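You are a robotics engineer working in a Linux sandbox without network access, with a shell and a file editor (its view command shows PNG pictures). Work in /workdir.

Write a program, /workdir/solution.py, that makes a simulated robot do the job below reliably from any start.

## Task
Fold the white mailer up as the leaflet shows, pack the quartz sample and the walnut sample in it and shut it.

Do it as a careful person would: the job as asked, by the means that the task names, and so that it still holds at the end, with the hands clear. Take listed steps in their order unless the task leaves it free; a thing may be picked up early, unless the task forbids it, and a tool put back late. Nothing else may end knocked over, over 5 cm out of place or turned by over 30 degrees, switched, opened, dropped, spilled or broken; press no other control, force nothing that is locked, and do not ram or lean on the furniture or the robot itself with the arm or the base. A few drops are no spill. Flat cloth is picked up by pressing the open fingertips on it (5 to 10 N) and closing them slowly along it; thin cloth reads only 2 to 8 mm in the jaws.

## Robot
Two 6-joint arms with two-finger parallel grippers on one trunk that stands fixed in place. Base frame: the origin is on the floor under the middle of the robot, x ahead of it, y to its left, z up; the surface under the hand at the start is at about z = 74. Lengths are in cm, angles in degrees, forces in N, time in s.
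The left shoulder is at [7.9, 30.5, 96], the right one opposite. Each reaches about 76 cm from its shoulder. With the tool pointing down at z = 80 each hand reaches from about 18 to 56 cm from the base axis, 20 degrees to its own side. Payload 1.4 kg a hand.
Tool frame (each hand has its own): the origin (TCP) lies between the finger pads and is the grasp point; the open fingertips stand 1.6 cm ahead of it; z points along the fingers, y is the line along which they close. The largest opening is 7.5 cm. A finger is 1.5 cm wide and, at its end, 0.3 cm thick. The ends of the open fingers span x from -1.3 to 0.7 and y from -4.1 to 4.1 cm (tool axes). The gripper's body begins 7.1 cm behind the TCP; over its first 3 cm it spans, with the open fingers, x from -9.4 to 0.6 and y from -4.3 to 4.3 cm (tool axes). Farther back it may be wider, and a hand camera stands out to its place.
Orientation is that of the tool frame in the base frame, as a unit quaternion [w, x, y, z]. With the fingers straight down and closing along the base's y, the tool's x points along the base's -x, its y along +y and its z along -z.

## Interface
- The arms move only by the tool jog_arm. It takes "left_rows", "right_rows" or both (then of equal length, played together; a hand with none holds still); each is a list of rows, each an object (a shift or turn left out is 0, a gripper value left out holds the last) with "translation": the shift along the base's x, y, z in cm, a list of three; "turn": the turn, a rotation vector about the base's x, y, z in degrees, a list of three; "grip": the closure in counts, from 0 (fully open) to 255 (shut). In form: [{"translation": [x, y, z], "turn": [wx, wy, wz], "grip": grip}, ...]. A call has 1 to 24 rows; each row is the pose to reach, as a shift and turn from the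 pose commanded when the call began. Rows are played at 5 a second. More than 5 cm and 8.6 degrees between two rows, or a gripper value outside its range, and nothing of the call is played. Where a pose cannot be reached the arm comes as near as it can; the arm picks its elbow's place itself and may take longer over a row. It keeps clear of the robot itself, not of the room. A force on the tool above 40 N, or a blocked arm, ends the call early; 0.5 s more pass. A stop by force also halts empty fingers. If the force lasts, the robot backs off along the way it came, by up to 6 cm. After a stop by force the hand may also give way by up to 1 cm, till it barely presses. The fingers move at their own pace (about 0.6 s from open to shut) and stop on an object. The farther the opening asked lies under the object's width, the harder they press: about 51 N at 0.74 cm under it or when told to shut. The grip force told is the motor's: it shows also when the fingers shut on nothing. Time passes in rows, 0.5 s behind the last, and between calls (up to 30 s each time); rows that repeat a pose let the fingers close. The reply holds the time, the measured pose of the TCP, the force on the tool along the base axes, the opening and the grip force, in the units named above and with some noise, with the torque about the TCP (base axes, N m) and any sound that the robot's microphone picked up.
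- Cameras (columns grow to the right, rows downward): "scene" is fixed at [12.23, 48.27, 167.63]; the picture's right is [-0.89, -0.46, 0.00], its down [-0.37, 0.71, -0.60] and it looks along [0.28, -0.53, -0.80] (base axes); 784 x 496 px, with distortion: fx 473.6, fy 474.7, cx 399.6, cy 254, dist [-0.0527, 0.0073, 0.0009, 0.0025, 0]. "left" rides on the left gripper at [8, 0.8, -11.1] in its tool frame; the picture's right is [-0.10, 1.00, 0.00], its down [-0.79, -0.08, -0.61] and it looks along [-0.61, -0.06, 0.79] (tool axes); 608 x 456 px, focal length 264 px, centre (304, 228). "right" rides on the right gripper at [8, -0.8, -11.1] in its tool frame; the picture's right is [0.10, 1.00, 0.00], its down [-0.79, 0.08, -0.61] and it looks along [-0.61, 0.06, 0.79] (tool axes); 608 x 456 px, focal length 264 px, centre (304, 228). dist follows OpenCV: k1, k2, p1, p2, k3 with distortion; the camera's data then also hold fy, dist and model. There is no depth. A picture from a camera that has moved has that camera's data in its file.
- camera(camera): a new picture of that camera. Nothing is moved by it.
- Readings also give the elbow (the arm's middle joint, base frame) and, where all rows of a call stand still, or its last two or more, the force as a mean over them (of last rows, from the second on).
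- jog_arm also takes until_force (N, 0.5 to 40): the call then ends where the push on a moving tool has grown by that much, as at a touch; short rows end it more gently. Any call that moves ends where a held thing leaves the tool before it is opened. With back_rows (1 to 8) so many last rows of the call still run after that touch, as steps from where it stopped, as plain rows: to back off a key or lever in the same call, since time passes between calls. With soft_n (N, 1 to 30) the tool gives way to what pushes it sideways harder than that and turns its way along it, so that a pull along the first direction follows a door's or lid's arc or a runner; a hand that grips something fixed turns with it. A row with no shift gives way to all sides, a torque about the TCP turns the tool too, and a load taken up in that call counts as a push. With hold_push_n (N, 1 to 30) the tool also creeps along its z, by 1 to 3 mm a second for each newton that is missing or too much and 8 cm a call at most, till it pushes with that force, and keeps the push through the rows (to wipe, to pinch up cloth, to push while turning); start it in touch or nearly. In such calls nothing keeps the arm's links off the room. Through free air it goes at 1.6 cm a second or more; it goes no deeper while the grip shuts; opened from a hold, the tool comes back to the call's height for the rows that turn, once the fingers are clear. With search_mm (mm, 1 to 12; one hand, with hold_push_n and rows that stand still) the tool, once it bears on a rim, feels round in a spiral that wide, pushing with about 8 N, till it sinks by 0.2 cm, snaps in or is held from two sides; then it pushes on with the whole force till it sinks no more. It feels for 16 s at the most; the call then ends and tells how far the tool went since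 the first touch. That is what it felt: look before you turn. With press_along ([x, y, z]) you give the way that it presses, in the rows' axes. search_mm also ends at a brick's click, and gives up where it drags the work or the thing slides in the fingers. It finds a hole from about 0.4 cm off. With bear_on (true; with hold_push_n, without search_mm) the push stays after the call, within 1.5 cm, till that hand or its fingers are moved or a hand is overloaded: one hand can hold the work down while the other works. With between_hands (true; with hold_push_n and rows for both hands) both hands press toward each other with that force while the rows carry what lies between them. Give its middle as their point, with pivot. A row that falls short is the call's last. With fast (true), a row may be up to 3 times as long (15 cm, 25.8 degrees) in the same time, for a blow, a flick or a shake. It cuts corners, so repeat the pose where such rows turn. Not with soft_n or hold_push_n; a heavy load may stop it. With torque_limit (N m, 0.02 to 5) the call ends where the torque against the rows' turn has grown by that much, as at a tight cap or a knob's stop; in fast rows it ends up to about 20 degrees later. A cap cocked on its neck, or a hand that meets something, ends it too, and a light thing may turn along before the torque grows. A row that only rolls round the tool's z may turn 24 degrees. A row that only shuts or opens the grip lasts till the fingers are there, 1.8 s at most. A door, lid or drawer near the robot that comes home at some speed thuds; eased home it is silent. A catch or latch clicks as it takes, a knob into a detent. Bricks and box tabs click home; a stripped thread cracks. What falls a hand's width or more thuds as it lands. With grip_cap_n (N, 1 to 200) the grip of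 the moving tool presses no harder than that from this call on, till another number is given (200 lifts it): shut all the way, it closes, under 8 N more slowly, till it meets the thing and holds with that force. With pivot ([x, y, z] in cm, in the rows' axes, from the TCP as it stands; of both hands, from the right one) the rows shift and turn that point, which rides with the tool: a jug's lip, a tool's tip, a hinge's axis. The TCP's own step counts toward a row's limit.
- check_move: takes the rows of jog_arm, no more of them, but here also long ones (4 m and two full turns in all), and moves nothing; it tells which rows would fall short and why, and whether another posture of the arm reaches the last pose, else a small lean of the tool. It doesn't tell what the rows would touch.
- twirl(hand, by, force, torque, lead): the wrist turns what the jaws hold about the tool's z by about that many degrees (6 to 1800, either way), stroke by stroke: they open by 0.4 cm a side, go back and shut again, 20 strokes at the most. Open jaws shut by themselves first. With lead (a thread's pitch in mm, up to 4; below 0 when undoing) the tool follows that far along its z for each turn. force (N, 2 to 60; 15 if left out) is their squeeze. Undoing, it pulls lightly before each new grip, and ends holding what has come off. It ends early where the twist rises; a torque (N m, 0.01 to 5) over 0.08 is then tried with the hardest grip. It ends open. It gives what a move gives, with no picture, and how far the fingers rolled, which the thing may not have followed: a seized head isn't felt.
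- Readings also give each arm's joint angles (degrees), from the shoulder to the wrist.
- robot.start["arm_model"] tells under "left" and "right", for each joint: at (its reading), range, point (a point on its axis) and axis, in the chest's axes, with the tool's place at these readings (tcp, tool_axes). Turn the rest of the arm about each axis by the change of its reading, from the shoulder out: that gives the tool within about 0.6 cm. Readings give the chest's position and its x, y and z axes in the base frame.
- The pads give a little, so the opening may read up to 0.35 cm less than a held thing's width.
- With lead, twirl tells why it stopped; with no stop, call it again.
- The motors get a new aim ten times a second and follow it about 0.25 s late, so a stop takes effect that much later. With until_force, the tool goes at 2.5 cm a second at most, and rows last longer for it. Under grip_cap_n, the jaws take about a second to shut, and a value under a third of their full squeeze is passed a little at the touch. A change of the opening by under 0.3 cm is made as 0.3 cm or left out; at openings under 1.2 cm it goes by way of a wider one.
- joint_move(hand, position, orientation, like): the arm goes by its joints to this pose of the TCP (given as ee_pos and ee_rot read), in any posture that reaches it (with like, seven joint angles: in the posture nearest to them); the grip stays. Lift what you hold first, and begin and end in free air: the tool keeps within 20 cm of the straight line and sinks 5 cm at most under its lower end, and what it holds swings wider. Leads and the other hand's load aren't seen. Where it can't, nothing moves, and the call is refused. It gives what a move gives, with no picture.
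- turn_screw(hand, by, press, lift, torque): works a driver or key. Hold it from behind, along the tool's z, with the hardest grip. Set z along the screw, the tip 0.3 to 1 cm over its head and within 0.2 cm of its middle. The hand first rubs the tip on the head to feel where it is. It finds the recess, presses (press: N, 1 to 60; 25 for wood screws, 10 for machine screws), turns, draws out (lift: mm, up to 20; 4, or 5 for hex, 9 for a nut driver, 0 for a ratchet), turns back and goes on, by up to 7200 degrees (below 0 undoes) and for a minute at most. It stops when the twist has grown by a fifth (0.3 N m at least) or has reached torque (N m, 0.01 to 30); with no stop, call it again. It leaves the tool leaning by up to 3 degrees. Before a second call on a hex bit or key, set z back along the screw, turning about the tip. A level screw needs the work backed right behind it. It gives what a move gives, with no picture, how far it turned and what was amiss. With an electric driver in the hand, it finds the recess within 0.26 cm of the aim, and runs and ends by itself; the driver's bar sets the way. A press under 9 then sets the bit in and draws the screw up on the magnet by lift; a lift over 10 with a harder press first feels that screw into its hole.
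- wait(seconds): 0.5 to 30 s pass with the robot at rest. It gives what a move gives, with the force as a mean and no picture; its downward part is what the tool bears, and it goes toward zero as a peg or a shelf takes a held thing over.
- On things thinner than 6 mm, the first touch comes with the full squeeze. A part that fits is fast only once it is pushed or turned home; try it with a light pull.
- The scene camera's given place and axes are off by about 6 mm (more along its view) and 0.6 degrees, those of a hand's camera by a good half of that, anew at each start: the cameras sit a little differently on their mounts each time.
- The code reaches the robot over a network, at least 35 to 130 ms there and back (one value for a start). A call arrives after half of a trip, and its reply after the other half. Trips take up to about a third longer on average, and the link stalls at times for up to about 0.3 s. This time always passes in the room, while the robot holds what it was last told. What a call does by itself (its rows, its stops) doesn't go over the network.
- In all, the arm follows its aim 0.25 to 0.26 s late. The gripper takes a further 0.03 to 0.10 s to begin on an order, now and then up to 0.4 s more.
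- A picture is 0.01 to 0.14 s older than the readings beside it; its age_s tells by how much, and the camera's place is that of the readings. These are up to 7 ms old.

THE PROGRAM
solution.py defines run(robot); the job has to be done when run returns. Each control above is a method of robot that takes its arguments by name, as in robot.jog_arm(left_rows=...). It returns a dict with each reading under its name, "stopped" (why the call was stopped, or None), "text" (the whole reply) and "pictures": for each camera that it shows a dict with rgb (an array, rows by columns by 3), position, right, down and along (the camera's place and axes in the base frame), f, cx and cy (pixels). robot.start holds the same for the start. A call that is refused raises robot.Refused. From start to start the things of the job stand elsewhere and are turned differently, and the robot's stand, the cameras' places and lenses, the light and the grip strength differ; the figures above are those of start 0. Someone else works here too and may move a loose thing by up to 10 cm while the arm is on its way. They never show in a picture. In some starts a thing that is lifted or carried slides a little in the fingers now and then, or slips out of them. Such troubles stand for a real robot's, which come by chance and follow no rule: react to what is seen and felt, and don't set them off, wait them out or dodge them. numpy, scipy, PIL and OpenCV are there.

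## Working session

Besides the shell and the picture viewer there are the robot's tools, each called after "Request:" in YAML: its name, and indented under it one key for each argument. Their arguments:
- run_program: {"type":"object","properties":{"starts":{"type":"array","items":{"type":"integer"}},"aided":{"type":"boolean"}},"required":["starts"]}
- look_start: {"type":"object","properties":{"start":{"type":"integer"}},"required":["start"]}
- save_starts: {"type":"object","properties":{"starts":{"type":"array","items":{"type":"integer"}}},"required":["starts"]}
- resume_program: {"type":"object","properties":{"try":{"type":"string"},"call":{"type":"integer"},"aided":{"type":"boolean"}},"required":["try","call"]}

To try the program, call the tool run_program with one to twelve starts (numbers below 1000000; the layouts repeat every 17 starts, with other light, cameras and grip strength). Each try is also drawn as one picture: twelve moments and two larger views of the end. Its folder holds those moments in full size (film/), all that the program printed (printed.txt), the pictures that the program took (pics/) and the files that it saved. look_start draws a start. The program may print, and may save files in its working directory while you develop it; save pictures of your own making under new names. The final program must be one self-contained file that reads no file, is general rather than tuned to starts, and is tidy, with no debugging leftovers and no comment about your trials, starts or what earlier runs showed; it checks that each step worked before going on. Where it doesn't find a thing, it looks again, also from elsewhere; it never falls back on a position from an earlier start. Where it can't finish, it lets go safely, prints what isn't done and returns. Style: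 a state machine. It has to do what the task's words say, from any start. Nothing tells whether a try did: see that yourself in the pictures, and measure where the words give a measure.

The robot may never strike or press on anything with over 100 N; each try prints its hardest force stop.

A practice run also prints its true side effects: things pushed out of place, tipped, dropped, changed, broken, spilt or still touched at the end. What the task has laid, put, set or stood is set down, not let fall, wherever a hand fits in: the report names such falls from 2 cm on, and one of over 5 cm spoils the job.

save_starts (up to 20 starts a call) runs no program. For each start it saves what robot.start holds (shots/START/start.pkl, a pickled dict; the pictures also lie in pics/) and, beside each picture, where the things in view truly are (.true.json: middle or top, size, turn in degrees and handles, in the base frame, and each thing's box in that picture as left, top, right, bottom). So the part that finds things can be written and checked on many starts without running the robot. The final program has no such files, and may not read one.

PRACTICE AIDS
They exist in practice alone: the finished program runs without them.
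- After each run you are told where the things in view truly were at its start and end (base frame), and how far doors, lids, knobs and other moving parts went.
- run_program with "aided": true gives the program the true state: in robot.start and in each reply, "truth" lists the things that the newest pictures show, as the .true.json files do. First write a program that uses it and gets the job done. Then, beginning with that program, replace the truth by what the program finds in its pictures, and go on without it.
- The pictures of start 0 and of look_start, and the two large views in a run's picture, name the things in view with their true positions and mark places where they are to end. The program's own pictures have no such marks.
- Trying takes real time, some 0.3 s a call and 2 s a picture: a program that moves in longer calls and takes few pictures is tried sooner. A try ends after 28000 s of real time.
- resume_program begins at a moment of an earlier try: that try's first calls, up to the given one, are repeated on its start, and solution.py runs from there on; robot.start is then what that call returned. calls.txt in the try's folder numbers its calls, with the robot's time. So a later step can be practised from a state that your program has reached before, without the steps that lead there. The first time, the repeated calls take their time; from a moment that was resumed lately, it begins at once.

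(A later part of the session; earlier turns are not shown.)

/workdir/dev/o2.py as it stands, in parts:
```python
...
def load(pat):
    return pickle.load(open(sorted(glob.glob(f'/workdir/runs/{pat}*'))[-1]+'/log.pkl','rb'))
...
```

```bash
cd /workdir; cat src/65* src/70*; cat dev/aid2.py dev/c4.py dev/c5.py dev/dbg2.py b.sh o.sh
```

```text
BLANK_MIDDLE = np.array([0, 5.0, 0])
PRESS_SPOTS = np.array([(x, y, 0.0) for x, y in both_halves(
    [(4, -9.3), (12, -8.6), (13.2, -3), (13.2, 3), (19.5, -2), (19.5, 2), (12, 8.6), (11.2, 17.8), (4, 19), (3.5, 25.5)])])
CREEP = 1.15


class Dragger(Worker):
    """Slides the flat blank about under two fingertips."""

    def see_blank(self):
        views = [self.rig.look(camera) for camera in CAMERAS]
        self.mailer, _ = fit(views, find_blank(views), self.rig.calibration, ON_BENCH, None, (16, 10, 6, 4, 3, 2))
        self.views = views
        self.trace('seen')

    def drag(self, goal):
        """Slide the blank to the open middle of the bench, turn it there, and slide it on to the goal."""
        clearing = np.array([max(38, self.edge + 13), 7, goal.centre[2]])
        for _ in range(10):
            middle, turn = carry(self.mailer.frame, BLANK_MIDDLE), wrap(goal.yaw - self.mailer.yaw)
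            shift = carry(goal.frame, BLANK_MIDDLE) - middle
            if abs(goal.centre[0] - self.mailer.centre[0]) < 1 and abs(shift[1]) < 2 and abs(turn) < 5:
                return
            if abs(turn) > 25:
                shift = clearing - middle
                turn = turn if np.linalg.norm(shift) < 8 else 0
            self.stroke(middle, CREEP * shift * min(1.0, 16 / np.linalg.norm(shift)), np.clip(CREEP * turn, -60, 60))
            self.see_blank()
        raise Setback('the blank will not slide into place')

    def stroke_paths(self, hand, middle, shift, turn):
        """The way of one hand's fingertips, on a flap well out to its side."""
        ideal = middle + 16 * OWN_SIDE[hand] * heading(90 - turn / 2)
        plans = []
        for spot in sorted(carry(self.mailer.frame, PRESS_SPOTS), key=lambda p: np.linalg.norm(p - ideal))[:5]:
            tips = [carry(turned(Z, middle, share * turn), spot) + share * shift for share in np.linspace(0, 1, 6)]
            for lean in (12, 25, 40):
                path = []
                for tip in tips:
                    toward = math.degrees(math.atan2(*(SHOULDER[hand] - tip)[1::-1]))
                    axes = leaning(toward - 25 * OWN_SIDE[hand], lean, toward)
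                    path.append(pose((*tip[:2], BENCH - 0.2) - axes @ TIP, axes))
                inside = min(tip[0] for tip in tips) - self.edge - 1
                plans.append((min(2.0, inside, self.merit(hand, path)), path))
        return max(plans, key=lambda plan: plan[0])[1]

    def stroke(self, middle, shift, turn):
        rig, paths = self.rig, {}
        for hand in HANDS:
            paths[hand] = self.stroke_paths(hand, middle, shift, turn)
            self.go(hand, raised(paths[hand][0], 3), SHUT)
        self.move({hand: [raised(path[0], 1.2), path[0], path[0]] for hand, path in paths.items()}, step=1)
        self.move({hand: path[1:] for hand, path in paths.items()}, step=1.5)
        self.move({hand: [moved(path[-1], rig.strain(hand) * (1, 1, 0))] for hand, path in paths.items()}, step=0.6)
        ends = {hand: moved(rig.target[hand], -rig.strain(hand) * (1, 1, 0)) for hand in HANDS}
        self.move({hand: [raised(end, 0.3), raised(end, 1), raised(end, 3)] for hand, end in ends.items()}, step=1.2)
        for hand in HANDS:
            self.overlook(hand, middle + shift)


PINCH_X, PINCH_R = 1.5, 3.0
TILT = 16
LOW = 26


class WallFolder(Worker):
    """Raises the back and front walls while a side flap points at the robot."""

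    def crosswise(self):
        """The stance with x away from the robot, the hand on the lid's side and the one on the front's."""
        return Stance(self.mailer.level(), -1), 'right', 'left'

    def pinch_front(self):
        """Tip the blank over the bench's edge and take the front wall by its faces."""
        at, presser, pincher = self.crosswise()
        flat = self.mailer
        pivot = at.local((self.edge, flat.centre[1], BENCH))[0]
        spot = max(pivot - 3.5, -15.5)

        def tipped(tilt):
            return Mailer(turned(-Y, np.array([self.edge, 0, BENCH]), tilt) @ flat.frame, {'outer+': -7})

        def jaws(mailer, radius):
            return Stance(mailer, -1).hand((PINCH_X, -FLOOR_Y - radius, -0.6 + (radius - PINCH_R) * 0.15), (0, -72))
        self.go(pincher, jaws(tipped(TILT), 10), 4.0)
        depth = (pivot - spot) * math.tan(math.radians(TILT))
        presses = [[at.hand((spot, y, z), (lean, tilt), camera) for z in (1.8, -depth)]
                   for lean in (15, 25, 35, 45) for y in (0, 3) for tilt in (0, 12) for camera in (90, -90)]
        above, down = max(presses, key=lambda path: min(2.5, self.merit(presser, path)))
        self.go(presser, above, SHUT)
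        for _ in range(4):
            self.move({presser: [down]}, step=0.7, rest=2)
            self.observe([tipped(tilt) for tilt in range(4, 31, 4)], box=HELD)
            tilt = math.degrees(math.acos(self.mailer.frame[2, 2]))
            if 12 < tilt < 25:
                break
            down = raised(down, (tilt - TILT) * 0.05)
        else:
            raise Setback('the blank does not tip')
        self.move({pincher: [jaws(self.mailer, 9), jaws(self.mailer, PINCH_R)]}, step=1)
        self.move({}, {pincher: SHUT}, rest=3)
        self.trace('pinched')
        self.move({presser: [above, withdrawn(above, 6)]}, step=1.5)
        c, s = cos_sin(LOW)
        self.move({pincher: [at.hand((PINCH_X, -FLOOR_Y - PINCH_R * c, 0.4 + PINCH_R * s), (0, LOW - 90))]}, step=1, turn=4)
        self.mailer = flat.folded({'front': LOW})
        if self.rig.opening(pincher) < 0.1:
            raise Setback('the jaws have missed the front wall')
        self.overlook(presser, flat.centre)
        self.observe([self.mailer], ['front'], HELD)

    def swing_floor(self):
        """Start the back wall's crease: pin that wall to the bench and swing the floor up."""
        _, pinner, pincher = self.crosswise()
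        place = Mailer.lying(max(41.5, self.edge + 11), 11 * OWN_SIDE[pincher], 90 + 90 * OWN_SIDE[pincher])
        self.move({pincher: [self.grip_on(pincher)(place, LOW)]}, step=1.5, turn=4, rest=1)
        self.observe([place.folded({'front': LOW})], ['front'], HELD)
        grip, place, at = self.grip_on(pincher), self.mailer.level(), self.crosswise()[0]

        def swung(angle):
            return grip(place.moved(turned(X, PANELS['back'].crease, -angle)), max(3, LOW - angle))

        def pin(height):
            return at.hand((PINCH_X, FLOOR_Y + 1.8, height), (0, 45))
        top = next((a for a in (92, 88, 84) if joint_margin(solve_joints(pincher, swung(a))) > 6), 80)
        self.go(pinner, pin(2.5), SHUT)
        self.move({pinner: [pin(-1.0)]}, step=0.8, rest=1)
        self.trace('pinned')
        self.move({pincher: [swung(angle) for angle in np.linspace(0, top, 22)]})
        self.rig.wait(5)
        self.trace(f'swung {top}')
        self.move({pincher: [swung(angle) for angle in np.linspace(top, 50, 8)]})
        self.move({pinner: [pin(0.5), pin(1.5), withdrawn(pin(2), 22)]})
        self.move({pincher: [swung(angle) for angle in np.linspace(50, 0, 10)]})
        self.observe([place.folded({'back': a}) for a in (40, 48, 56)], ['front', 'back'], HELD)

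    def fold_back(self):
        at, pusher, pincher = self.crosswise()
        grip, place = self.grip_on(pincher), self.mailer.level().moved(pose(-0.3 * Z))

        def push(angle, depth=0.0):
            y, z = behind(angle, 5.2, 0.35 - np.interp(angle, (50, 145), (0, 0.7)) - depth)
            return at.hand((PINCH_X, FLOOR_Y + y, z), (0, np.interp(angle, (45, 110, 150), (76, 68, 40))))

        def anchor(angle):
            return grip(place, np.interp(angle, (45, 60, 90, 125), (30, 60, 60, 23)))

        def sweep(start, end):
            angles = np.linspace(start, end, int(abs(end - start) / 6) + 2)
            self.move({pusher: [push(a) for a in angles], pincher: [anchor(a) for a in angles]})
        rest = self.mailer.angles['back']
        self.go(pusher, withdrawn(push(rest - 4), 2), SHUT)
        self.trace('behind')
        last, angle, depth = rest - 4, 145, 0.0
        for k in range(3):
            for a in (75, 100, 125):
                if a > last and k == 0:
                    sweep(last, a)
                    last = a
                    self.trace(f'at {a}')
            self.move({pusher: [push(a) for a in np.linspace(last, angle, int((angle - last) / 6) + 2)] + [push(angle, depth)]})
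            self.rig.wait(7)
            self.trace(f'held {k}')
            last = 75
            self.move({pusher: [push(a) for a in np.linspace(angle, last, 10)]})
            self.observe([self.mailer.folded({'back': a, 'front': 23}) for a in (70, 78, 86, 94)], ['front', 'back'], HELD)
            rest = self.mailer.angles['back']
            if rest > 86.5:
                break
            depth += (88.5 - rest) * 0.17
EDGES={48.6:22.7,41.5:18.2,53.5:18,43.6:23.5,48.4:32,39.0:23,40.3:23.5,42.5:23,45.5:28,46.0:27,31.3:18.3,38.2:19,38.3:25,44.4:27.5,39.6:18.5,44.5:21.3,49.9:23.5}
class Aid:
    def trace(s, tag, hands=HANDS):
        if tag == 'seen':
            m = s.mailer; out(f"      seen {m.centre.round(1)} y{m.yaw:.1f} " + ' '.join(f'{short(n)}={a:.0f}' for n, a in m.angles.items() if abs(a) > 1.5), ['%d/%d' % agreement([v], m) for v in s.views]); hands = ()
        show(s.rig, tag, hands)
    def begin(s):
        robot = s.rig.robot; robot.rig = s.rig
        for h in HANDS: s.park(h)
        s.rig.look('scene'); T = robot.truth; s.mailer = true_mailer(T)
        s.edge = EDGES[min(EDGES, key=lambda k: abs(k - s.mailer.centre[0]))]
        s.fixtures = [(pose((78, -45, 89)), np.array([(21,30,0),(-21,30,0),(-21,-30,0),(21,-30,0)], float), 30)]
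        s.see_samples(); s.calibrate(); out(s.rig.calibration.errors[:2].round(1))
    def see_samples(s):
        T = s.rig.robot.truth
        for n in ('quartz', 'walnut'): t = T[n + ' sample']; s.samples[n] = pose(t['centre'], rotation(Z * t['yaw']))
    def save(s):
        LOG.append(dict(kind='state', n=s.rig.robot.n, reply={})); out('SAVE', s.rig.robot.n)
        state = dict(errors=s.rig.calibration.errors.round(3).tolist(), frame=s.mailer.frame.round(5).tolist(), angles={k: round(float(a), 1) for k, a in s.mailer.angles.items()}, edge=s.edge, command={h: c.round(5).tolist() for h, c in s.rig.command.items()}, target={h: c.round(5).tolist() for h, c in s.rig.target.items()}, jaws={h: float(j) for h, j in s.rig.jaws.items()}, samples={k: f.round(4).tolist() for k, f in s.samples.items()})
        open(f'state{s.rig.robot.n}.txt', 'w').write('STATE=' + repr(state) + '\n')
    def restore(s):
        s.rig.robot.rig = s.rig; s.rig.calibration = Calibration(np.array(STATE['errors'])); s.mailer = Mailer(np.array(STATE['frame']), STATE['angles']); s.edge = STATE['edge']
        s.rig.command = {h: np.array(c) for h, c in STATE['command'].items()}; s.rig.target = {h: np.array(c) for h, c in STATE['target'].items()}; s.rig.jaws = STATE['jaws']; s.samples = {k: np.array(f) for k, f in STATE['samples'].items()}
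        s.fixtures = [(pose((78, -45, 89)), np.array([(21,30,0),(-21,30,0),(-21,-30,0),(21,-30,0)], float), 30)]
def run(robot):
    def guarded(spy):
        try: main(spy)
        except Exception as e:
            import traceback; out('FAIL', repr(e), [f'{t.name}:{t.lineno}' for t in traceback.extract_tb(e.__traceback__)][2:])
            for c in CAMERAS: spy.camera(camera=c)
    dev_run(robot, guarded)
class Exp(WallFolder, Dragger, Packer): pass
def main(robot):
    J = type('J', (Aid, Exp), {})(robot); J.begin(); J.see_samples()
    for n, h in (('quartz', 'left'), ('walnut', 'right')):
        if abs(J.samples[n][1, 3]) < 44: J.move_aside(n, h)
    J.drag(Mailer.lying(J.edge + 11.7, np.interp(J.edge, (21, 22, 32), (18, 14, 11)), 185)); J.save()
    J.pinch_front(); J.swing_floor(); J.save(); J.fold_back(); J.save()
class Exp(WallFolder, Dragger, Packer): pass
def main(robot):
    J = type('J', (Aid, Exp), {})(robot); J.restore()
    J.pinch_front(); J.swing_floor(); J.save(); J.fold_back(); J.save()
# ---- dev only
import pickle
LOG = []; OUT = []
KNOWN = ('stopped','text','time_s','pictures','truth','chest position','chest axes','taken')
def out(*a):
    OUT.append(' '.join(str(x) for x in a)); open('out.txt', 'w').write('\n'.join(OUT) + '\n')
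np.set_printoptions(suppress=True, precision=2, linewidth=220, formatter={'float_kind': lambda v: f'{v:.3g}'})
class Spy:
    def __init__(s, robot): s.r = robot; s.start = robot.start; s.Refused = robot.Refused; s.n = 0; s.truth = {t['name']: t for t in robot.start.get('truth') or []}; s.fresh = set(s.truth); s.t = 0; s.rig = None
    def __getattr__(s, name):
        def f(**k):
            r = getattr(s.r, name)(**k); s.n += 1; s.t = r.get('time_s', s.t)
            if r.get('truth') is not None: s.fresh = {t['name'] for t in r['truth']}; s.truth.update({t['name']: t for t in r['truth']})
            LOG.append(dict(kind=name, n=s.n, args={a: b for a, b in k.items() if not a.endswith('rows')}, reply=dict(r), rows={a: b[-1] for a, b in k.items() if a.endswith('rows')}, command=dict(s.rig.command) if s.rig else None))
            if name != 'camera':
                extra = {a: b for a, b in r.items() if a not in KNOWN and not any(a.endswith(e) for e in ('ee_pos','ee_rot','contact_force','moment','opening','grasp_force','joint angles','elbow','mean force',"tool's z of"))}
                if extra or r.get('stopped'): out('   !', s.n, r.get('stopped'), str(extra)[:300])
            return r
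        return f
TN = {'front wall':'front','back wall':'back','lid':'lid','tuck flap':'tuck'}
for _w, _t in (('right','+'),('left','-')):
    TN.update({f'{_w} front ear':'front ear'+_t, f'{_w} back ear':'back ear'+_t, f'{_w} outer wall':'outer'+_t, f'{_w} wall top':'rim'+_t, f'{_w} inner wall':'inner'+_t, f'{_w} lid wing':'wing'+_t})
def short(n): return ''.join(w[0] for w in n[:-1].split()) + n[-1] if n[-1] in '+-' else n
def true_angles(T): return {TN[n[13:]]: t['now'] for n, t in T.items() if 'now' in t and n[13:] in TN}
def true_mailer(T):
    m = T['white mailer']; return Mailer.lying(*m['centre'][:2], m['yaw'], true_angles(T))
def show(g, tag='', hands=()):
    s = g.robot; m = s.truth.get('white mailer'); txt = ''
    if m: txt = f"{m['centre']} y{m['yaw']} t{m['tilt']}{'' if 'white mailer' in s.fresh else '?'} " + ' '.join(f"{short(TN[n[13:]])}={t['now']:.0f}{'' if n in s.fresh else '?'}" for n, t in s.truth.items() if 'now' in t and abs(t['now']) > 1.5)
    for h in hands: txt += f" | {h[0]} s{g.strain(h).round(1)} F{g.force(h).round()} o{g.opening(h)}"
    out(f'[{s.n} t={s.t:.0f}] {tag}: {txt}')
def dev_run(robot, main):
    spy = Spy(robot); LOG.append(dict(kind='start', n=0, reply=dict(robot.start)))
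    try: main(spy)
    finally: pickle.dump(LOG, open('log.pkl', 'wb'))
#!/bin/bash
# b.sh experiment [statefile]
cd /workdir; cat src/[1-8]*.py dev/dbg2.py dev/aid2.py $2 dev/$1.py > solution.py; python -c "exec(open('solution.py').read())"
#!/bin/bash
cd /workdir; n=$(ls -d runs/* | tail -1 | cut -c6-8); for d in runs/${n}_*; do echo "== $d"; cat $d/out.txt; done; date
```

```bash
cd /workdir; cat dev/sim.py dev/lab2.py dev/o2.py; ls runs; tail -5 runs/029*/calls.txt; ls runs/029*
```

```text
"""Local stand-in for the robot, for designing motions (dev only)."""
import mujoco, math, numpy as np, cv2
for _f in ('base','kin','shape'): exec(open(f'/workdir/dev/{_f}.py').read())
KP=np.array([300,300,280,13,15,10.]); KV=np.array([25,25,18,1.5,1.5,0.8]); FR=[0.4,0.6,0.6,0.1,0.08,0.04]
def S(v,k=0.01): return ' '.join(f'{x*k:.6g}' for x in np.ravel(v))
def finger_pts(s,a,b):
    prof={0:(1.6,-0.6,0.6,0.3),1:(-2,-4.0,0.65,1.15),2:(-5.6,-8.5,0.7,2.4),3:(-7.1,-9.4,0.7,2.5)}
    P=[]
    for i in (a,b):
        z,x0,x1,t=prof[i]
        for x in (x0,x1): P+=[(x,s*(0 if i<2 else 0.2),z),(x,s*t,z)]
    return np.array(P)
def build(edge,c,yaw,kc,mu):
    A=''; B=''; act=''
    for s in (1,-1):
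        for k in range(3): A+=f'<mesh name="f{s}{k}" vertex="{S(finger_pts(s,k,k+1))}"/>'
    for h,bit in (('left',2),('right',4)):
        J=lambda i,ax:f'<joint name="{h}{i}" axis="{ax}" armature="{0.05 if i<3 else 0.004}" frictionloss="{FR[i]}" damping="{KV[i]}"/>'
        G=lambda n,rest,m=0.05:f'<geom name="{h}.{n}" group="{1 if n in ("upper","j1","fore") else 0}" {rest} mass="{m}" contype="{bit}" conaffinity="{9+(6-bit)}" friction="{mu[0]}"/>'
        fing=''
        for s in (1,-1):
            fing+=f'<body name="{h}f{s}" gravcomp="1"><joint name="{h}f{s}" type="slide" axis="0 {s} 0" range="-0.001 0.0375" armature="0.3" damping="60"/>'+''.join(G(f'f{"+" if s>0 else "-"}{k}',f'type="mesh" mesh="f{s}{k}"',0.02) for k in range(3))+'</body>'
        cy=0.008 if h=='left' else -0.008
        B+=f'''<body pos="{S(BASE[h])}" gravcomp="1">{J(0,"0 0 1")}{G("j1",'type="sphere" size="0.03"')}
<body pos="{L0/100} 0 0" gravcomp="1">{J(1,"0 1 0")}{G("upper",f'type="capsule" size="0.033" fromto="0 0 0 0 0 {L1/100}"',1)}
<body pos="0 0 {L1/100}" gravcomp="1">{J(2,"0 1 0")}{G("fore",f'type="capsule" size="0.032" fromto="-0.05 0 0.02 0 0 {L2/100}"',0.8)}
<body pos="0 0 {L2/100}" gravcomp="1">{J(3,"0 1 0")}{G("link4",'type="capsule" size="0.028" fromto="0 0 0 -0.055 0 0.035"',0.1)}{G("motor",f'type="cylinder" size="0.03" fromto="-0.03 0 {L3/100} -0.083 0 {L3/100}"',0.3)}
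<body pos="0 0 {L3/100}" gravcomp="1">{J(4,"-1 0 0")}{G("wrist",'type="capsule" size="0.03" fromto="0 0 -0.005 0 0 0.035"',0.3)}
<body gravcomp="1">{J(5,"0 0 1")}<inertial pos="0 0 0.06" mass="0.2" diaginertia="1e-4 1e-4 1e-4"/><body name="{h}" pos="{S(-WRIST)}" gravcomp="1">
{G("cyl",'type="cylinder" size="0.031" fromto="-0.0445 0 -0.14 -0.0445 0 -0.10"')}{G("body",'type="box" size="0.05 0.043 0.012" pos="-0.044 0 -0.083"')}
{G("stalk",f'type="capsule" size="0.005" fromto="-0.014 0 -0.126 0.087 {cy} -0.123"',0.01)}{G("cam",f'type="sphere" size="0.016" pos="0.087 {cy} -0.123"',0.02)}{fing}
</body></body></body></body></body></body></body>'''
        for i in range(6): act+=f'<position name="{h}{i}" joint="{h}{i}" kp="{KP[i]}"/>'
        for s in (1,-1): act+=f'<position name="{h}f{s}" joint="{h}f{s}" kp="12000" forcerange="-25 25"/>'
    def panel(n):
        nonlocal A
        par,pt,d,poly=PANELS[n]; V=[(x,y,z) for x,y in poly for z in (-THICK/2,THICK/2)]
        A+=f'<mesh name="{n}" vertex="{S(V)}"/>'
        P=np.array(poly); area=abs(np.cross(P,np.roll(P,1,0)).sum())/2 if False else abs((P[:,0]*np.roll(P[:,1],1)-P[:,1]*np.roll(P[:,0],1)).sum())/2
        if par:
            along=P@np.array([d[1],-d[0]]); near=np.abs((P-pt)@np.array(d))<0.2; ln=np.ptp(along[near])
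            j=f'<joint name="{n}" pos="{S([*pt,0])}" axis="{d[1]} {-d[0]} 0" range="-0.02 3.1" stiffness="{kc*ln}" damping="{0.0004*ln}" armature="1e-4" frictionloss="{0.00015*ln}" solreflimit="0.004 1"/>'
            head=f'<body name="{n}">'
        else:
            j='<joint name="floor" type="free" armature="1e-4"/>'; head=f'<body name="{n}" pos="{S([*c,BENCH+THICK/2])}" euler="0 0 {math.radians(yaw)}">'
        return head+j+f'<geom name="{n}" type="mesh" mesh="{n}" mass="{area*5e-5}" contype="1" conaffinity="15" friction="{mu[2]}"/>'+''.join(panel(k) for k in PANELS if PANELS[k][0]==n)+'</body>'
    box=panel('floor')
    smp=''.join(f'<body name="{n}" pos="0.5 {y} 0.749"><joint name="{n}" type="free"/><geom name="{n}" type="box" size="0.05 0.025 0.009" mass="{m}" contype="1" conaffinity="15" friction="0.5"/></body>' for n,y,m in (('quartz',0.5,0.2),('walnut',-0.5,0.06)))
    eq=''.join(f'<joint joint1="{h}f1" joint2="{h}f-1" solref="0.003 1"/>' for h in ('left','right'))
    return f'''<mujoco><compiler angle="radian"/><option timestep="0.001" integrator="implicitfast" cone="elliptic" impratio="10"/>
<default><geom solref="0.002 1" solimp="0.99 0.999 0.0005"/></default><asset>{A}</asset><worldbody>
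<geom name="bench" type="box" size="0.35 0.65 0.02" pos="{edge/100+0.35} 0 0.72" contype="8" conaffinity="0" friction="{mu[1]}"/>
<geom name="platform" group="1" type="box" size="0.1 0.4 0.02" pos="0.057 0 0.835" contype="8" conaffinity="0"/>{B}{box}{smp}</worldbody><equality>{eq}</equality><actuator>{act}</actuator></mujoco>'''
def q_sim(q):
    a=np.radians(q); a[2]-=math.radians(ELBOW_OFF); a[3]+=math.radians(ELBOW_OFF); return a
class Sim:
    class Refused(Exception): pass
    def __init__(s,edge=23,c=(38,0),yaw=0,kc=0.0255,mu=(1.0,0.65,0.4),angles={},hands=None,frac=0.6):
        s.m=mujoco.MjModel.from_xml_string(build(edge,c,yaw,kc,mu)); s.d=mujoco.MjData(s.m); s.frac=frac
        s.hn=[n for n in PANELS if n!='floor']; s.ha=np.array([s.m.joint(n).qposadr[0] for n in s.hn])
        for n,a in angles.items():
            i=s.m.joint(n).qposadr[0]; s.d.qpos[i]=s.m.qpos_spring[i]=math.radians(a)
        s.cmd=hands or {'left':(np.array([31,33,96.]),DOWN),'right':(np.array([31,-33,96.]),DOWN)}
        s.qa={h:np.array([s.m.joint(f'{h}{i}').qposadr[0] for i in range(6)]) for h in s.cmd}
        s.ca={h:np.array([s.m.actuator(f'{h}{i}').id for i in range(6)]) for h in s.cmd}
        s.open={}
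        for h in s.cmd:
            s.d.qpos[s.qa[h]]=s.d.ctrl[s.ca[h]]=q_sim(ik(h,*s.cmd[h])); s.open[h]=7.5
            for k in (1,-1): s.d.joint(f'{h}f{k}').qpos[0]=s.d.actuator(f'{h}f{k}').ctrl[0]=0.0375
        s.touch={}; s.frames=[]; s.run(0.1); s.start=s.reply()
    def pose(s,h): b=s.d.body(h); return b.xpos*100,b.xmat.reshape(3,3).copy()
    def wrench(s,h):
        jp=np.zeros((3,s.m.nv)); jr=jp.copy(); mujoco.mj_jacBody(s.m,s.d,jp,jr,s.m.body(h).id)
        da=[s.m.joint(f'{h}{i}').dofadr[0] for i in range(6)]
        tau=KP*(s.d.qpos[s.qa[h]]-s.d.ctrl[s.ca[h]])+KV*s.d.qvel[da]
        return np.linalg.lstsq(np.vstack([jp,jr])[:,da].T,tau,rcond=1e-3)[0]
    def run(s,T):
        f=np.zeros(6)
        for _ in range(int(round(T/0.02))):
            for h in s.open:
                for k in (1,-1):
                    a=s.d.actuator(f'{h}f{k}'); a.ctrl[0]+=np.clip(s.open[h]/200-a.ctrl[0],-0.00125,0.00125)
            mujoco.mj_step(s.m,s.d,20)
            q=s.d.qpos[s.ha]; r=s.m.qpos_spring[s.ha]
            s.m.qpos_spring[s.ha]=r+(np.maximum(s.frac*q,np.minimum(r,q+0.17))-r)*0.02/2.8
            acc={}
            for i in range(s.d.ncon):
                c=s.d.contact[i]; a,b=sorted((s.m.geom(c.geom1).name,s.m.geom(c.geom2).name),key=lambda n:'.' not in n)
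                if '.' in a or 'platform' in (a,b) or (s.cardcard and 'bench' not in (a,b)):
                    mujoco.mj_contactForce(s.m,s.d,i,f); acc[a,b]=acc.get((a,b),0)+f[0]
            for k,v in acc.items(): s.touch[k]=max(s.touch.get(k,0),v)
    cardcard=False
    def state(s):
        b=s.d.body('floor'); R=b.xmat.reshape(3,3)
        return b.xpos*100,R.copy(),dict(zip(s.hn,np.degrees(s.d.qpos[s.ha])))
    def reply(s,stopped=None):
        r={'stopped':stopped,'time_s':round(s.d.time,1),'pictures':{}}
        for h in s.cmd:
            p,R=s.pose(h); q=Rot.from_matrix(R).as_quat(); w=s.wrench(h)
            r.update({h+'_ee_pos':p.round(2).tolist(),h+'_ee_rot':[q[3],*q[:3]],h+'_contact_force':w[:3].round(1).tolist(),h+'_moment':w[3:].round(2).tolist(),
              h+'_opening':round(100*(s.d.joint(h+'f1').qpos[0]+s.d.joint(h+'f-1').qpos[0]),2),h+'_grasp_force':abs(s.d.actuator(h+'f1').force[0])})
        r['state']=s.state()
        return r
    def wait(s,seconds): s.run(seconds); return s.reply()
    def jog_arm(s,left_rows=None,right_rows=None,until_force=None,grip_cap_n=None,**kw):
        rows={h:r for h,r in (('left',left_rows),('right',right_rows)) if r}; c0=dict(s.cmd)
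        f0={h:s.wrench(h)[:3] for h in rows}
        for h in rows:
            if grip_cap_n:
                for k in (1,-1): s.m.actuator(f'{h}f{k}').forcerange[:]=[-min(51,grip_cap_n),min(51,grip_cap_n)]
        for k in range(len(next(iter(rows.values())))):
            tgt={}; n=10
            for h in rows:
                row=rows[h][k]; P=(c0[h][0]+row['translation'],rotv(row['turn'])@c0[h][1])
                if margin(h,*P)<0:
                    s.run(0.5); r=s.reply(); r[h+' hand out of reach']=f'row {k+1} {P[0].round(1)} {None if ik(h,*P) is None else ik(h,*P).round()}'; return r
                if until_force: n=max(n,int(np.linalg.norm(P[0]-s.cmd[h][0])/2.5/0.02))
                tgt[h]=(s.d.ctrl[s.ca[h]].copy(),q_sim(ik(h,*P))); s.cmd[h]=P
                if 'grip' in row: s.open[h]=7.5*(1-row['grip']/255)-(0.6 if row['grip']==255 else 0)
            for i in range(1,n+1):
                for h,(a,b) in tgt.items(): s.d.ctrl[s.ca[h]]=a+(b-a)*i/n
                s.run(0.02)
                for h in rows:
                    F=s.wrench(h)[:3]
                    if np.linalg.norm(F)>40 or (until_force and np.linalg.norm(F-f0[h])>until_force):
                        for g in rows: s.cmd[g]=s.pose(g); s.d.ctrl[s.ca[g]]=s.d.qpos[s.qa[g]]
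                        s.run(0.5); return s.reply('force')
        s.run(0.5); return s.reply()
    def render(s,az,el,dist=200,look=None,W=300,H=250,f=1300):
        look=(s.state()[0]+[0,0,7]) if look is None else np.array(look,float)
        a,e=math.radians(az),math.radians(el); z=-np.array([math.cos(a)*math.cos(e),math.sin(a)*math.cos(e),math.sin(e)])
        x=unit(np.cross(z,[0,0,1])); y=np.cross(z,x); U,V=np.meshgrid((np.arange(W)-W/2)/f,(np.arange(H)-H/2)/f)
        D=z+U[...,None]*x+V[...,None]*y; D/=np.linalg.norm(D,axis=-1,keepdims=True)
        gid=np.zeros(W*H,'i4'); t=np.zeros(W*H); N=np.zeros(W*H*3)
        mujoco.mj_multiRay(s.m,s.d,(look-z*dist)/100,D.ravel(),np.array([1,0,0,0,0,0],"u1"),1,-1,gid,t,N,W*H,10.)
        col=np.zeros((s.m.ngeom+1,3)); col[-1]=40
        for i in range(s.m.ngeom):
            n=s.m.geom(i).name; col[i]=(110,150,255) if n[:5]=='left.' else (255,130,110) if n[:6]=='right.' else (170,130,80) if n=='bench' else (90,90,90) if n=='platform' else (120,220,120) if n in('quartz','walnut') else (255,255,245)
        N=N.reshape(H,W,3); sh=0.45+0.3*np.abs((N*D).sum(-1))+0.25*np.abs(N@unit([0.3,0.5,0.8])); gid=gid.reshape(H,W)
        im=col[gid]*sh[...,None]; im[1:][gid[1:]!=gid[:-1]]*=0.5; im[:,1:][gid[:,1:]!=gid[:,:-1]]*=0.5
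        return np.ascontiguousarray(im.clip(0,255).astype('u1'))
    def snap(s,tag,views):
        for v in views:
            im=s.render(*v); cv2.putText(im,tag,(3,12),0,0.4,(255,255,0),1); s.frames.append(im)
    def sheet(s,name='s.png',cols=4):
        F=s.frames+[s.frames[0]*0]*(-len(s.frames)%cols)
        cv2.imwrite('/workdir/pics/'+name,np.vstack([np.hstack(F[i:i+cols]) for i in range(0,len(F),cols)])[...,::-1])
import sys,glob; sys.path.insert(0,'/workdir/dev')
import sim
for _f in sorted(glob.glob('/workdir/src/[1-8]*.py')): exec(compile(open(_f).read(),_f,'exec'))
np.set_printoptions(suppress=True,precision=1,linewidth=200)
def short(n): return ''.join(w[0] for w in n[:-1].split()) + n[-1] if n[-1] in '+-' else n
class Lab:
    views=(); tags=None; quiet=False
    def setup(s,S,edge):
        s.S=S; s.edge=edge; s.sync()
    def sync(s):
        c,R,q=s.S.state(); s.mailer=Mailer(pose(c,R),q)
    def observe(s,*a,**k): s.sync(); s.trace('seen')
    def trace(s,tag):
        S=s.S; c,R,q=S.state(); yaw=math.degrees(math.atan2(R[1,0],R[0,0]))
        if not s.quiet: print(f'{tag}: c{c} y{yaw:.0f} t{math.degrees(math.acos(min(1,R[2,2]))):.0f} '+' '.join(f'{short(n)}={a:.0f}' for n,a in q.items() if abs(a)>2.5),
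          '|',' '.join(f'{a[0]+a[a.index("."):] if "." in a else short(a)}/{short(b) if "." not in b else b}={v:.0f}' for (a,b),v in S.touch.items() if v>0.5))
        S.touch={}
        if s.views and (s.tags is None or tag in s.tags): S.snap(tag,s.views)
def lab(cls,edge,c,yaw,angles={},views=(),tags=None,**k):
    S=sim.Sim(edge=edge,c=c,yaw=yaw,angles=angles,**k); J=type('J',(Lab,cls),{})(S); J.setup(S,edge); J.views=views; J.tags=tags; return J
def attempt(J,*steps):
    try:
        for f in steps: f()
    except Setback as e:
        import traceback; print('SETBACK',e,J.rig.reply['stopped'],[(k,v) for k,v in J.rig.reply.items() if 'reach' in k],[f'{t.name}:{t.lineno}' for t in traceback.extract_tb(e.__traceback__)][1:]); J.tags=None; J.trace('failed')
    if J.S.frames: J.S.sheet()
import sys,glob,pickle,time
for _f in sorted(glob.glob('/workdir/src/[1-5]*.py')): exec(compile(open(_f).read(),_f,'exec'))
exec(open('/workdir/dev/dbg2.py').read())
def load(pat):
    return pickle.load(open(sorted(glob.glob(f'/workdir/runs/{pat}*'))[-1]+'/log.pkl','rb'))
class Fake:
    def __init__(s,start): s.start=start
def views_of(L,cal=None):
    g=Rig(Fake(L[0]['reply'])); V=[]; T={t['name']:t for t in L[0]['reply'].get('truth') or []}
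    if cal: g.calibration=cal
    for e in L[1:]:
        r=e['reply']; T.update({t['name']:t for t in r.get('truth') or []})
        if e['kind']=='camera':
            c=e['args']['camera']; v=g.view(c,r['pictures'][c]); v.n=e['n']; v.truth=dict(T); v.reply=g.reply; V.append(v)
        elif 'left_ee_pos' in r: g.reply=r
    return V
def overlay(v,m,scale=1,reach=3):
    im=cv2.resize(v.rgb,None,fx=scale,fy=scale,interpolation=cv2.INTER_CUBIC); c=cv2.resize(v.clear,None,fx=scale,fy=scale)
    im[cv2.morphologyEx((c>.5).astype('u1'),cv2.MORPH_GRADIENT,np.ones((2,2)))>0]=(0,120,255)
    e=Edges(v,m); o,s=e.search(reach)
    for p,a,b in zip(e.pixels,o,s): cv2.circle(im,tuple((((p+.5)*scale-.5)*16).astype(int)),24,(0,200,0) if b>.5 and abs(a)<1.5 else (255,200,0) if b>.5 else (255,0,0),-1,cv2.LINE_AA,4)
    cv2.putText(im,f'{getattr(v,"n","")} {v.camera}',(4,14),0,.5,(255,0,255),1)
    return im
def sheet(ims,cols=2,name='a.png',scale=1):
    h=max(i.shape[0] for i in ims); w=max(i.shape[1] for i in ims); M=np.zeros((h*-(-len(ims)//cols),w*cols,3),'u1')
    for k,i in enumerate(ims): M[k//cols*h:k//cols*h+i.shape[0],k%cols*w:k%cols*w+i.shape[1]]=i
    cv2.imwrite('/workdir/pics/'+name,cv2.resize(M,None,fx=scale,fy=scale,interpolation=cv2.INTER_AREA)[...,::-1])
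def state_of(pat,n=None):
    d=sorted(glob.glob(f'/workdir/runs/{pat}*'))[-1]; f=f'{d}/state{n}.txt' if n else sorted(glob.glob(d+'/state*.txt'))[0]
    return eval(open(f).read()[6:])
def cal_of(pat): return Calibration(np.array(state_of(pat)['errors']))
def brief(m): return f"{m.centre.round(1)} y{m.yaw:.1f} t{math.degrees(math.acos(min(1,m.frame[2,2]))):.1f} "+' '.join(f'{short(n)}={a:.0f}' for n,a in m.angles.items() if abs(a)>1.2)
002_start15
003_start15
004_start15
005_start15
006_start15
007_start15
008_start15
009_start15
010_start15
011_start15
012_start15
013_start15
014_start15
015_start9
016_start4
017_start9
018_start15
019_start15
020_start9
021_start9
022_start11
022_start16
022_start3
023_start11
023_start16
023_start3
024_start8
025_start11
025_start16
025_start3
026_start11
026_start16
027_start16
028_start16
029_start16
165 340.3 s wait
166 342.9 s jog_arm
167 342.9 s camera
168 343.0 s camera
169 343.0 s camera
calls.txt
film
film.png
log.pkl
out.txt
pics
printed.txt
solution.py
state28.txt
state45.txt
```

View /workdir/runs/029_start16/film.png

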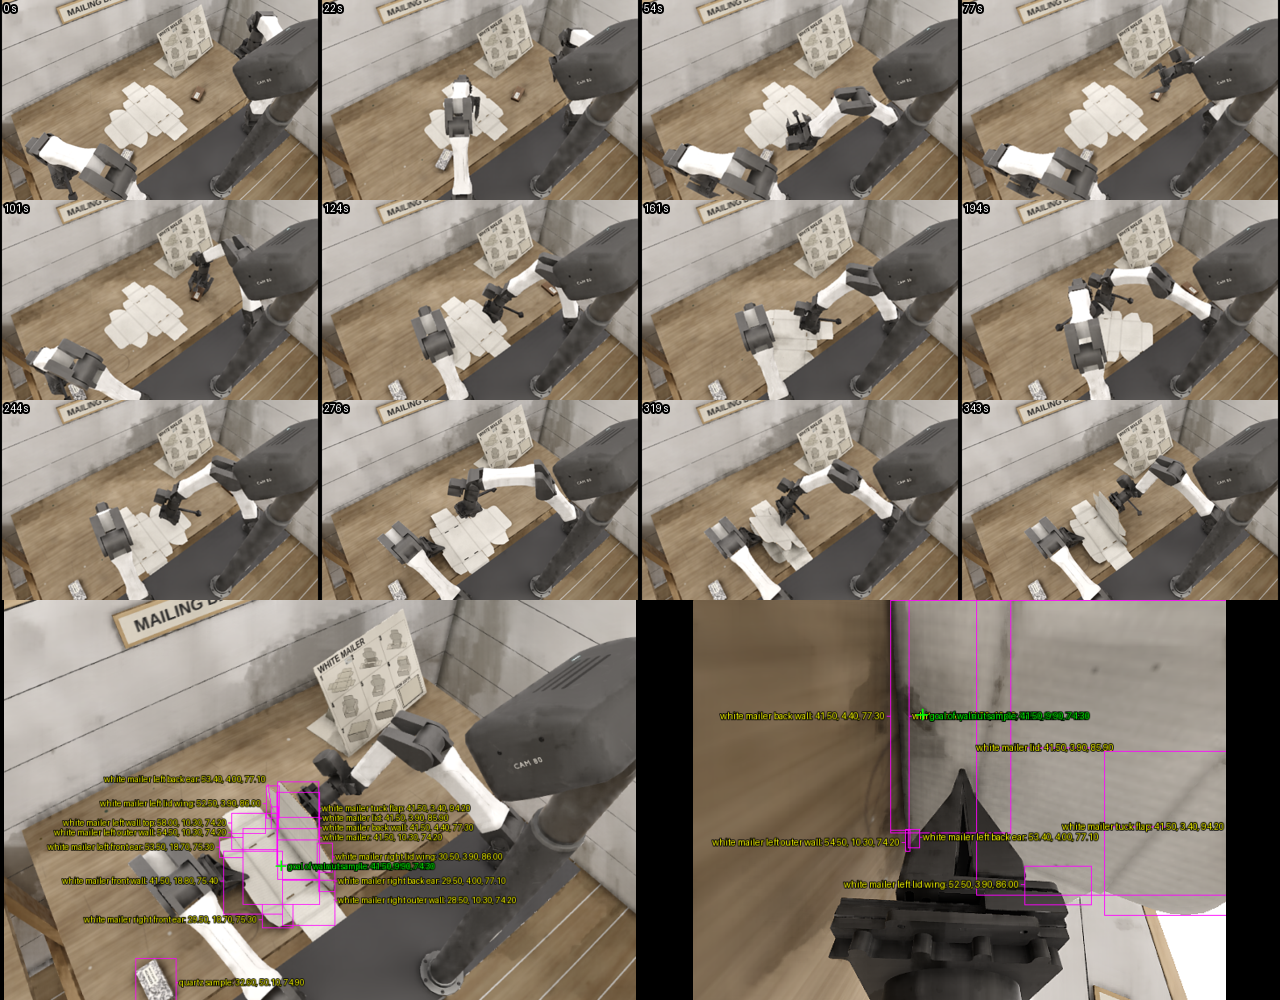

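```bash
cd /workdir; cat runs/029*/out.txt; cat shots/16/pics/000_scene.true.json | python -c "
import json,sys
d=json.load(sys.stdin)
for t in (d if isinstance(d,list) else d.get('things',d)): print(json.dumps(t)[:420])" | head -30; ls pics | head -50
```

```text
      seen [34.9 14 78.1] y-178.4 o+=-7 ['10/43', '27/33', '172/201']
[6 t=265] seen: [35.2, 13.7, 78.4] y-178.0 t18 o+=-8
[8 t=270] pinched: [35.5, 13.6, 77.3] y-179.0 t13 front=14 o+=-7 | l s[0.3 0.3 -0.9] F[1 1 1] o0.23 | r s[0.6 0 -0.4] F[-2 -3 4] o0.0
      seen [35.9 13 74.8] y-179.6 front=19 back=3 lid=2 ['19/30', '166/168', '166/205']
[14 t=276] seen: [36.2, 13.0, 74.7] y-180.0 t6 back=6 front=18
      seen [41.4 10.6 74.6] y180.0 front=21 back=2 ['27/31', '153/153', '171/192']
[18 t=278] seen: [41.6, 10.6, 74.6] y-180.0 t4 back=4 front=20
[20 t=284] pinned: [41.7, 10.6, 74.5] y-180.0 t4 back=4 front=20 | l s[0.1 0.3 -0.6] F[-2 0 3] o0.23 | r s[0.1 -0.5 -1.1] F[-1 -2 5] o0.0
[22 t=295] swung 88: [41.6, 5.6, 79.8] y-179.0 t84 back=84 front=8 | l s[-0.1 -0.6 -0.1] F[-0 4 1] o0.23 | r s[0.1 -0.5 -1.1] F[-2 -2 6] o0.0
      seen [41 10 74.3] y179.9 front=20 back=42 lid=2 ['34/66', '55/64', '166/227']
[28 t=302] seen: [41.5, 10.2, 74.5] y180.0 t4 back=40 front=20
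SAVE 28
[30 t=311] behind: [41.5, 10.1, 74.5] y180.0 t4 back=40 front=20 | l s[0.1 0.4 -0.6] F[-1 -0 2] o0.23 | r s[0 -0.2 0] F[-2 -0 2] o0.0
[31 t=313] at 75: [41.4, 10.0, 74.1] y180.0 t0 back=72 front=58 | l s[0.1 0.1 -0.1] F[-0 2 1] o0.23 | r s[0 0.2 0.3] F[2 -2 -4] o0.0
[32 t=315] at 100: [41.5, 10.4, 74.2] y-180.0 t0 back=94 front=50 | l s[0 -0.2 -0.1] F[-2 4 4] o0.23 | r s[0 0.2 0.2] F[-2 -4 1] o0.0
[33 t=317] at 125: [41.5, 10.4, 74.2] y-180.0 t0 back=122 front=23 | l s[0.1 -0.1 -0.2] F[-1 2 3] o0.23 | r s[0 0.1 0] F[0 -3 -0] o0.0
[35 t=326] held 0: [41.5, 10.4, 74.1] y-180.0 t0 back=140 front=23 be+=-8 be-=-8 | l s[0.1 -0.1 -0.2] F[-2 4 4] o0.23 | r s[0.1 0.2 -0.4] F[0 -6 6] o0.0
      seen [41 10.1 74.8] y179.7 front=21 back=81 lid=2 ['26/51', '2/34', '167/206']
[39 t=329] seen: [41.5, 10.3, 74.2] y-180.0 t0 back=80 front=23
[41 t=340] held 1: [41.6, 10.5, 74.1] y-180.0 t0 back=148 front=23 be+=-27 be-=-27 | l s[0.1 -0.2 -0.2] F[-2 4 4] o0.23 | r s[0.1 0.1 -0.9] F[-1 -8 9] o0.0
      seen [40.7 10.3 74.9] y179.7 front=20 back=88 lid=2 ['23/47', '1/37', '152/209']
[45 t=343] seen: [41.5, 10.3, 74.2] y-180.0 t0 back=86 front=23 be+=-11 be-=-11
SAVE 45
{"name": "white mailer", "centre": [49.9, -3.8, 74.1], "size": [19.6, 11.3, 0.3], "yaw": 6.0, "tilt": 0, "foot_top_z": [74.0, 74.3], "box": [327, 231, 421, 312]}
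{"name": "quartz sample", "centre": [33.2, 24.8, 74.9], "size": [10.0, 5.0, 1.8], "yaw": -59.0, "tilt": 0, "foot_top_z": [74.0, 75.8], "box": [295, 368, 327, 400]}
{"name": "white mailer inside", "top": [49.9, -3.4, 74.3], "size": [15.2, 8.6], "yaw": 6.0}
{"name": "walnut sample", "centre": [42.0, -31.1, 74.9], "size": [10.0, 5.0, 1.8], "yaw": 116.0, "tilt": 0, "foot_top_z": [74.0, 75.8], "box": [468, 213, 504, 254]}
{"name": "white mailer tuck flap", "centre": [47.1, 21.8, 74.1], "handles": [[46.8, 23.8, 74.1]], "moves": "turns", "axis": [0.99, 0.11, 0.0], "pivot": [47.4, 19.0, 74.1], "now": -0.0, "shut_open": [90.0, 0.0], "box": [254, 306, 317, 370]}
{"name": "white mailer left lid wing", "centre": [37.0, 12.4, 74.1], "handles": [[34.6, 13.3, 74.1]], "moves": "turns", "axis": [-0.11, 0.99, 0.0], "pivot": [39.4, 12.4, 74.1], "now": 0.0, "shut_open": [90.0, 0.0], "box": [321, 326, 362, 368]}
{"name": "white mailer lid", "centre": [48.0, 13.6, 74.1], "moves": "turns", "axis": [0.99, 0.11, 0.0], "pivot": [48.6, 8.1, 74.1], "now": -0.0, "shut_open": [90.0, 0.0], "box": [270, 276, 358, 358]}
a.png
leaf.png
m0.png
m1.png
m2.png
s.png
```

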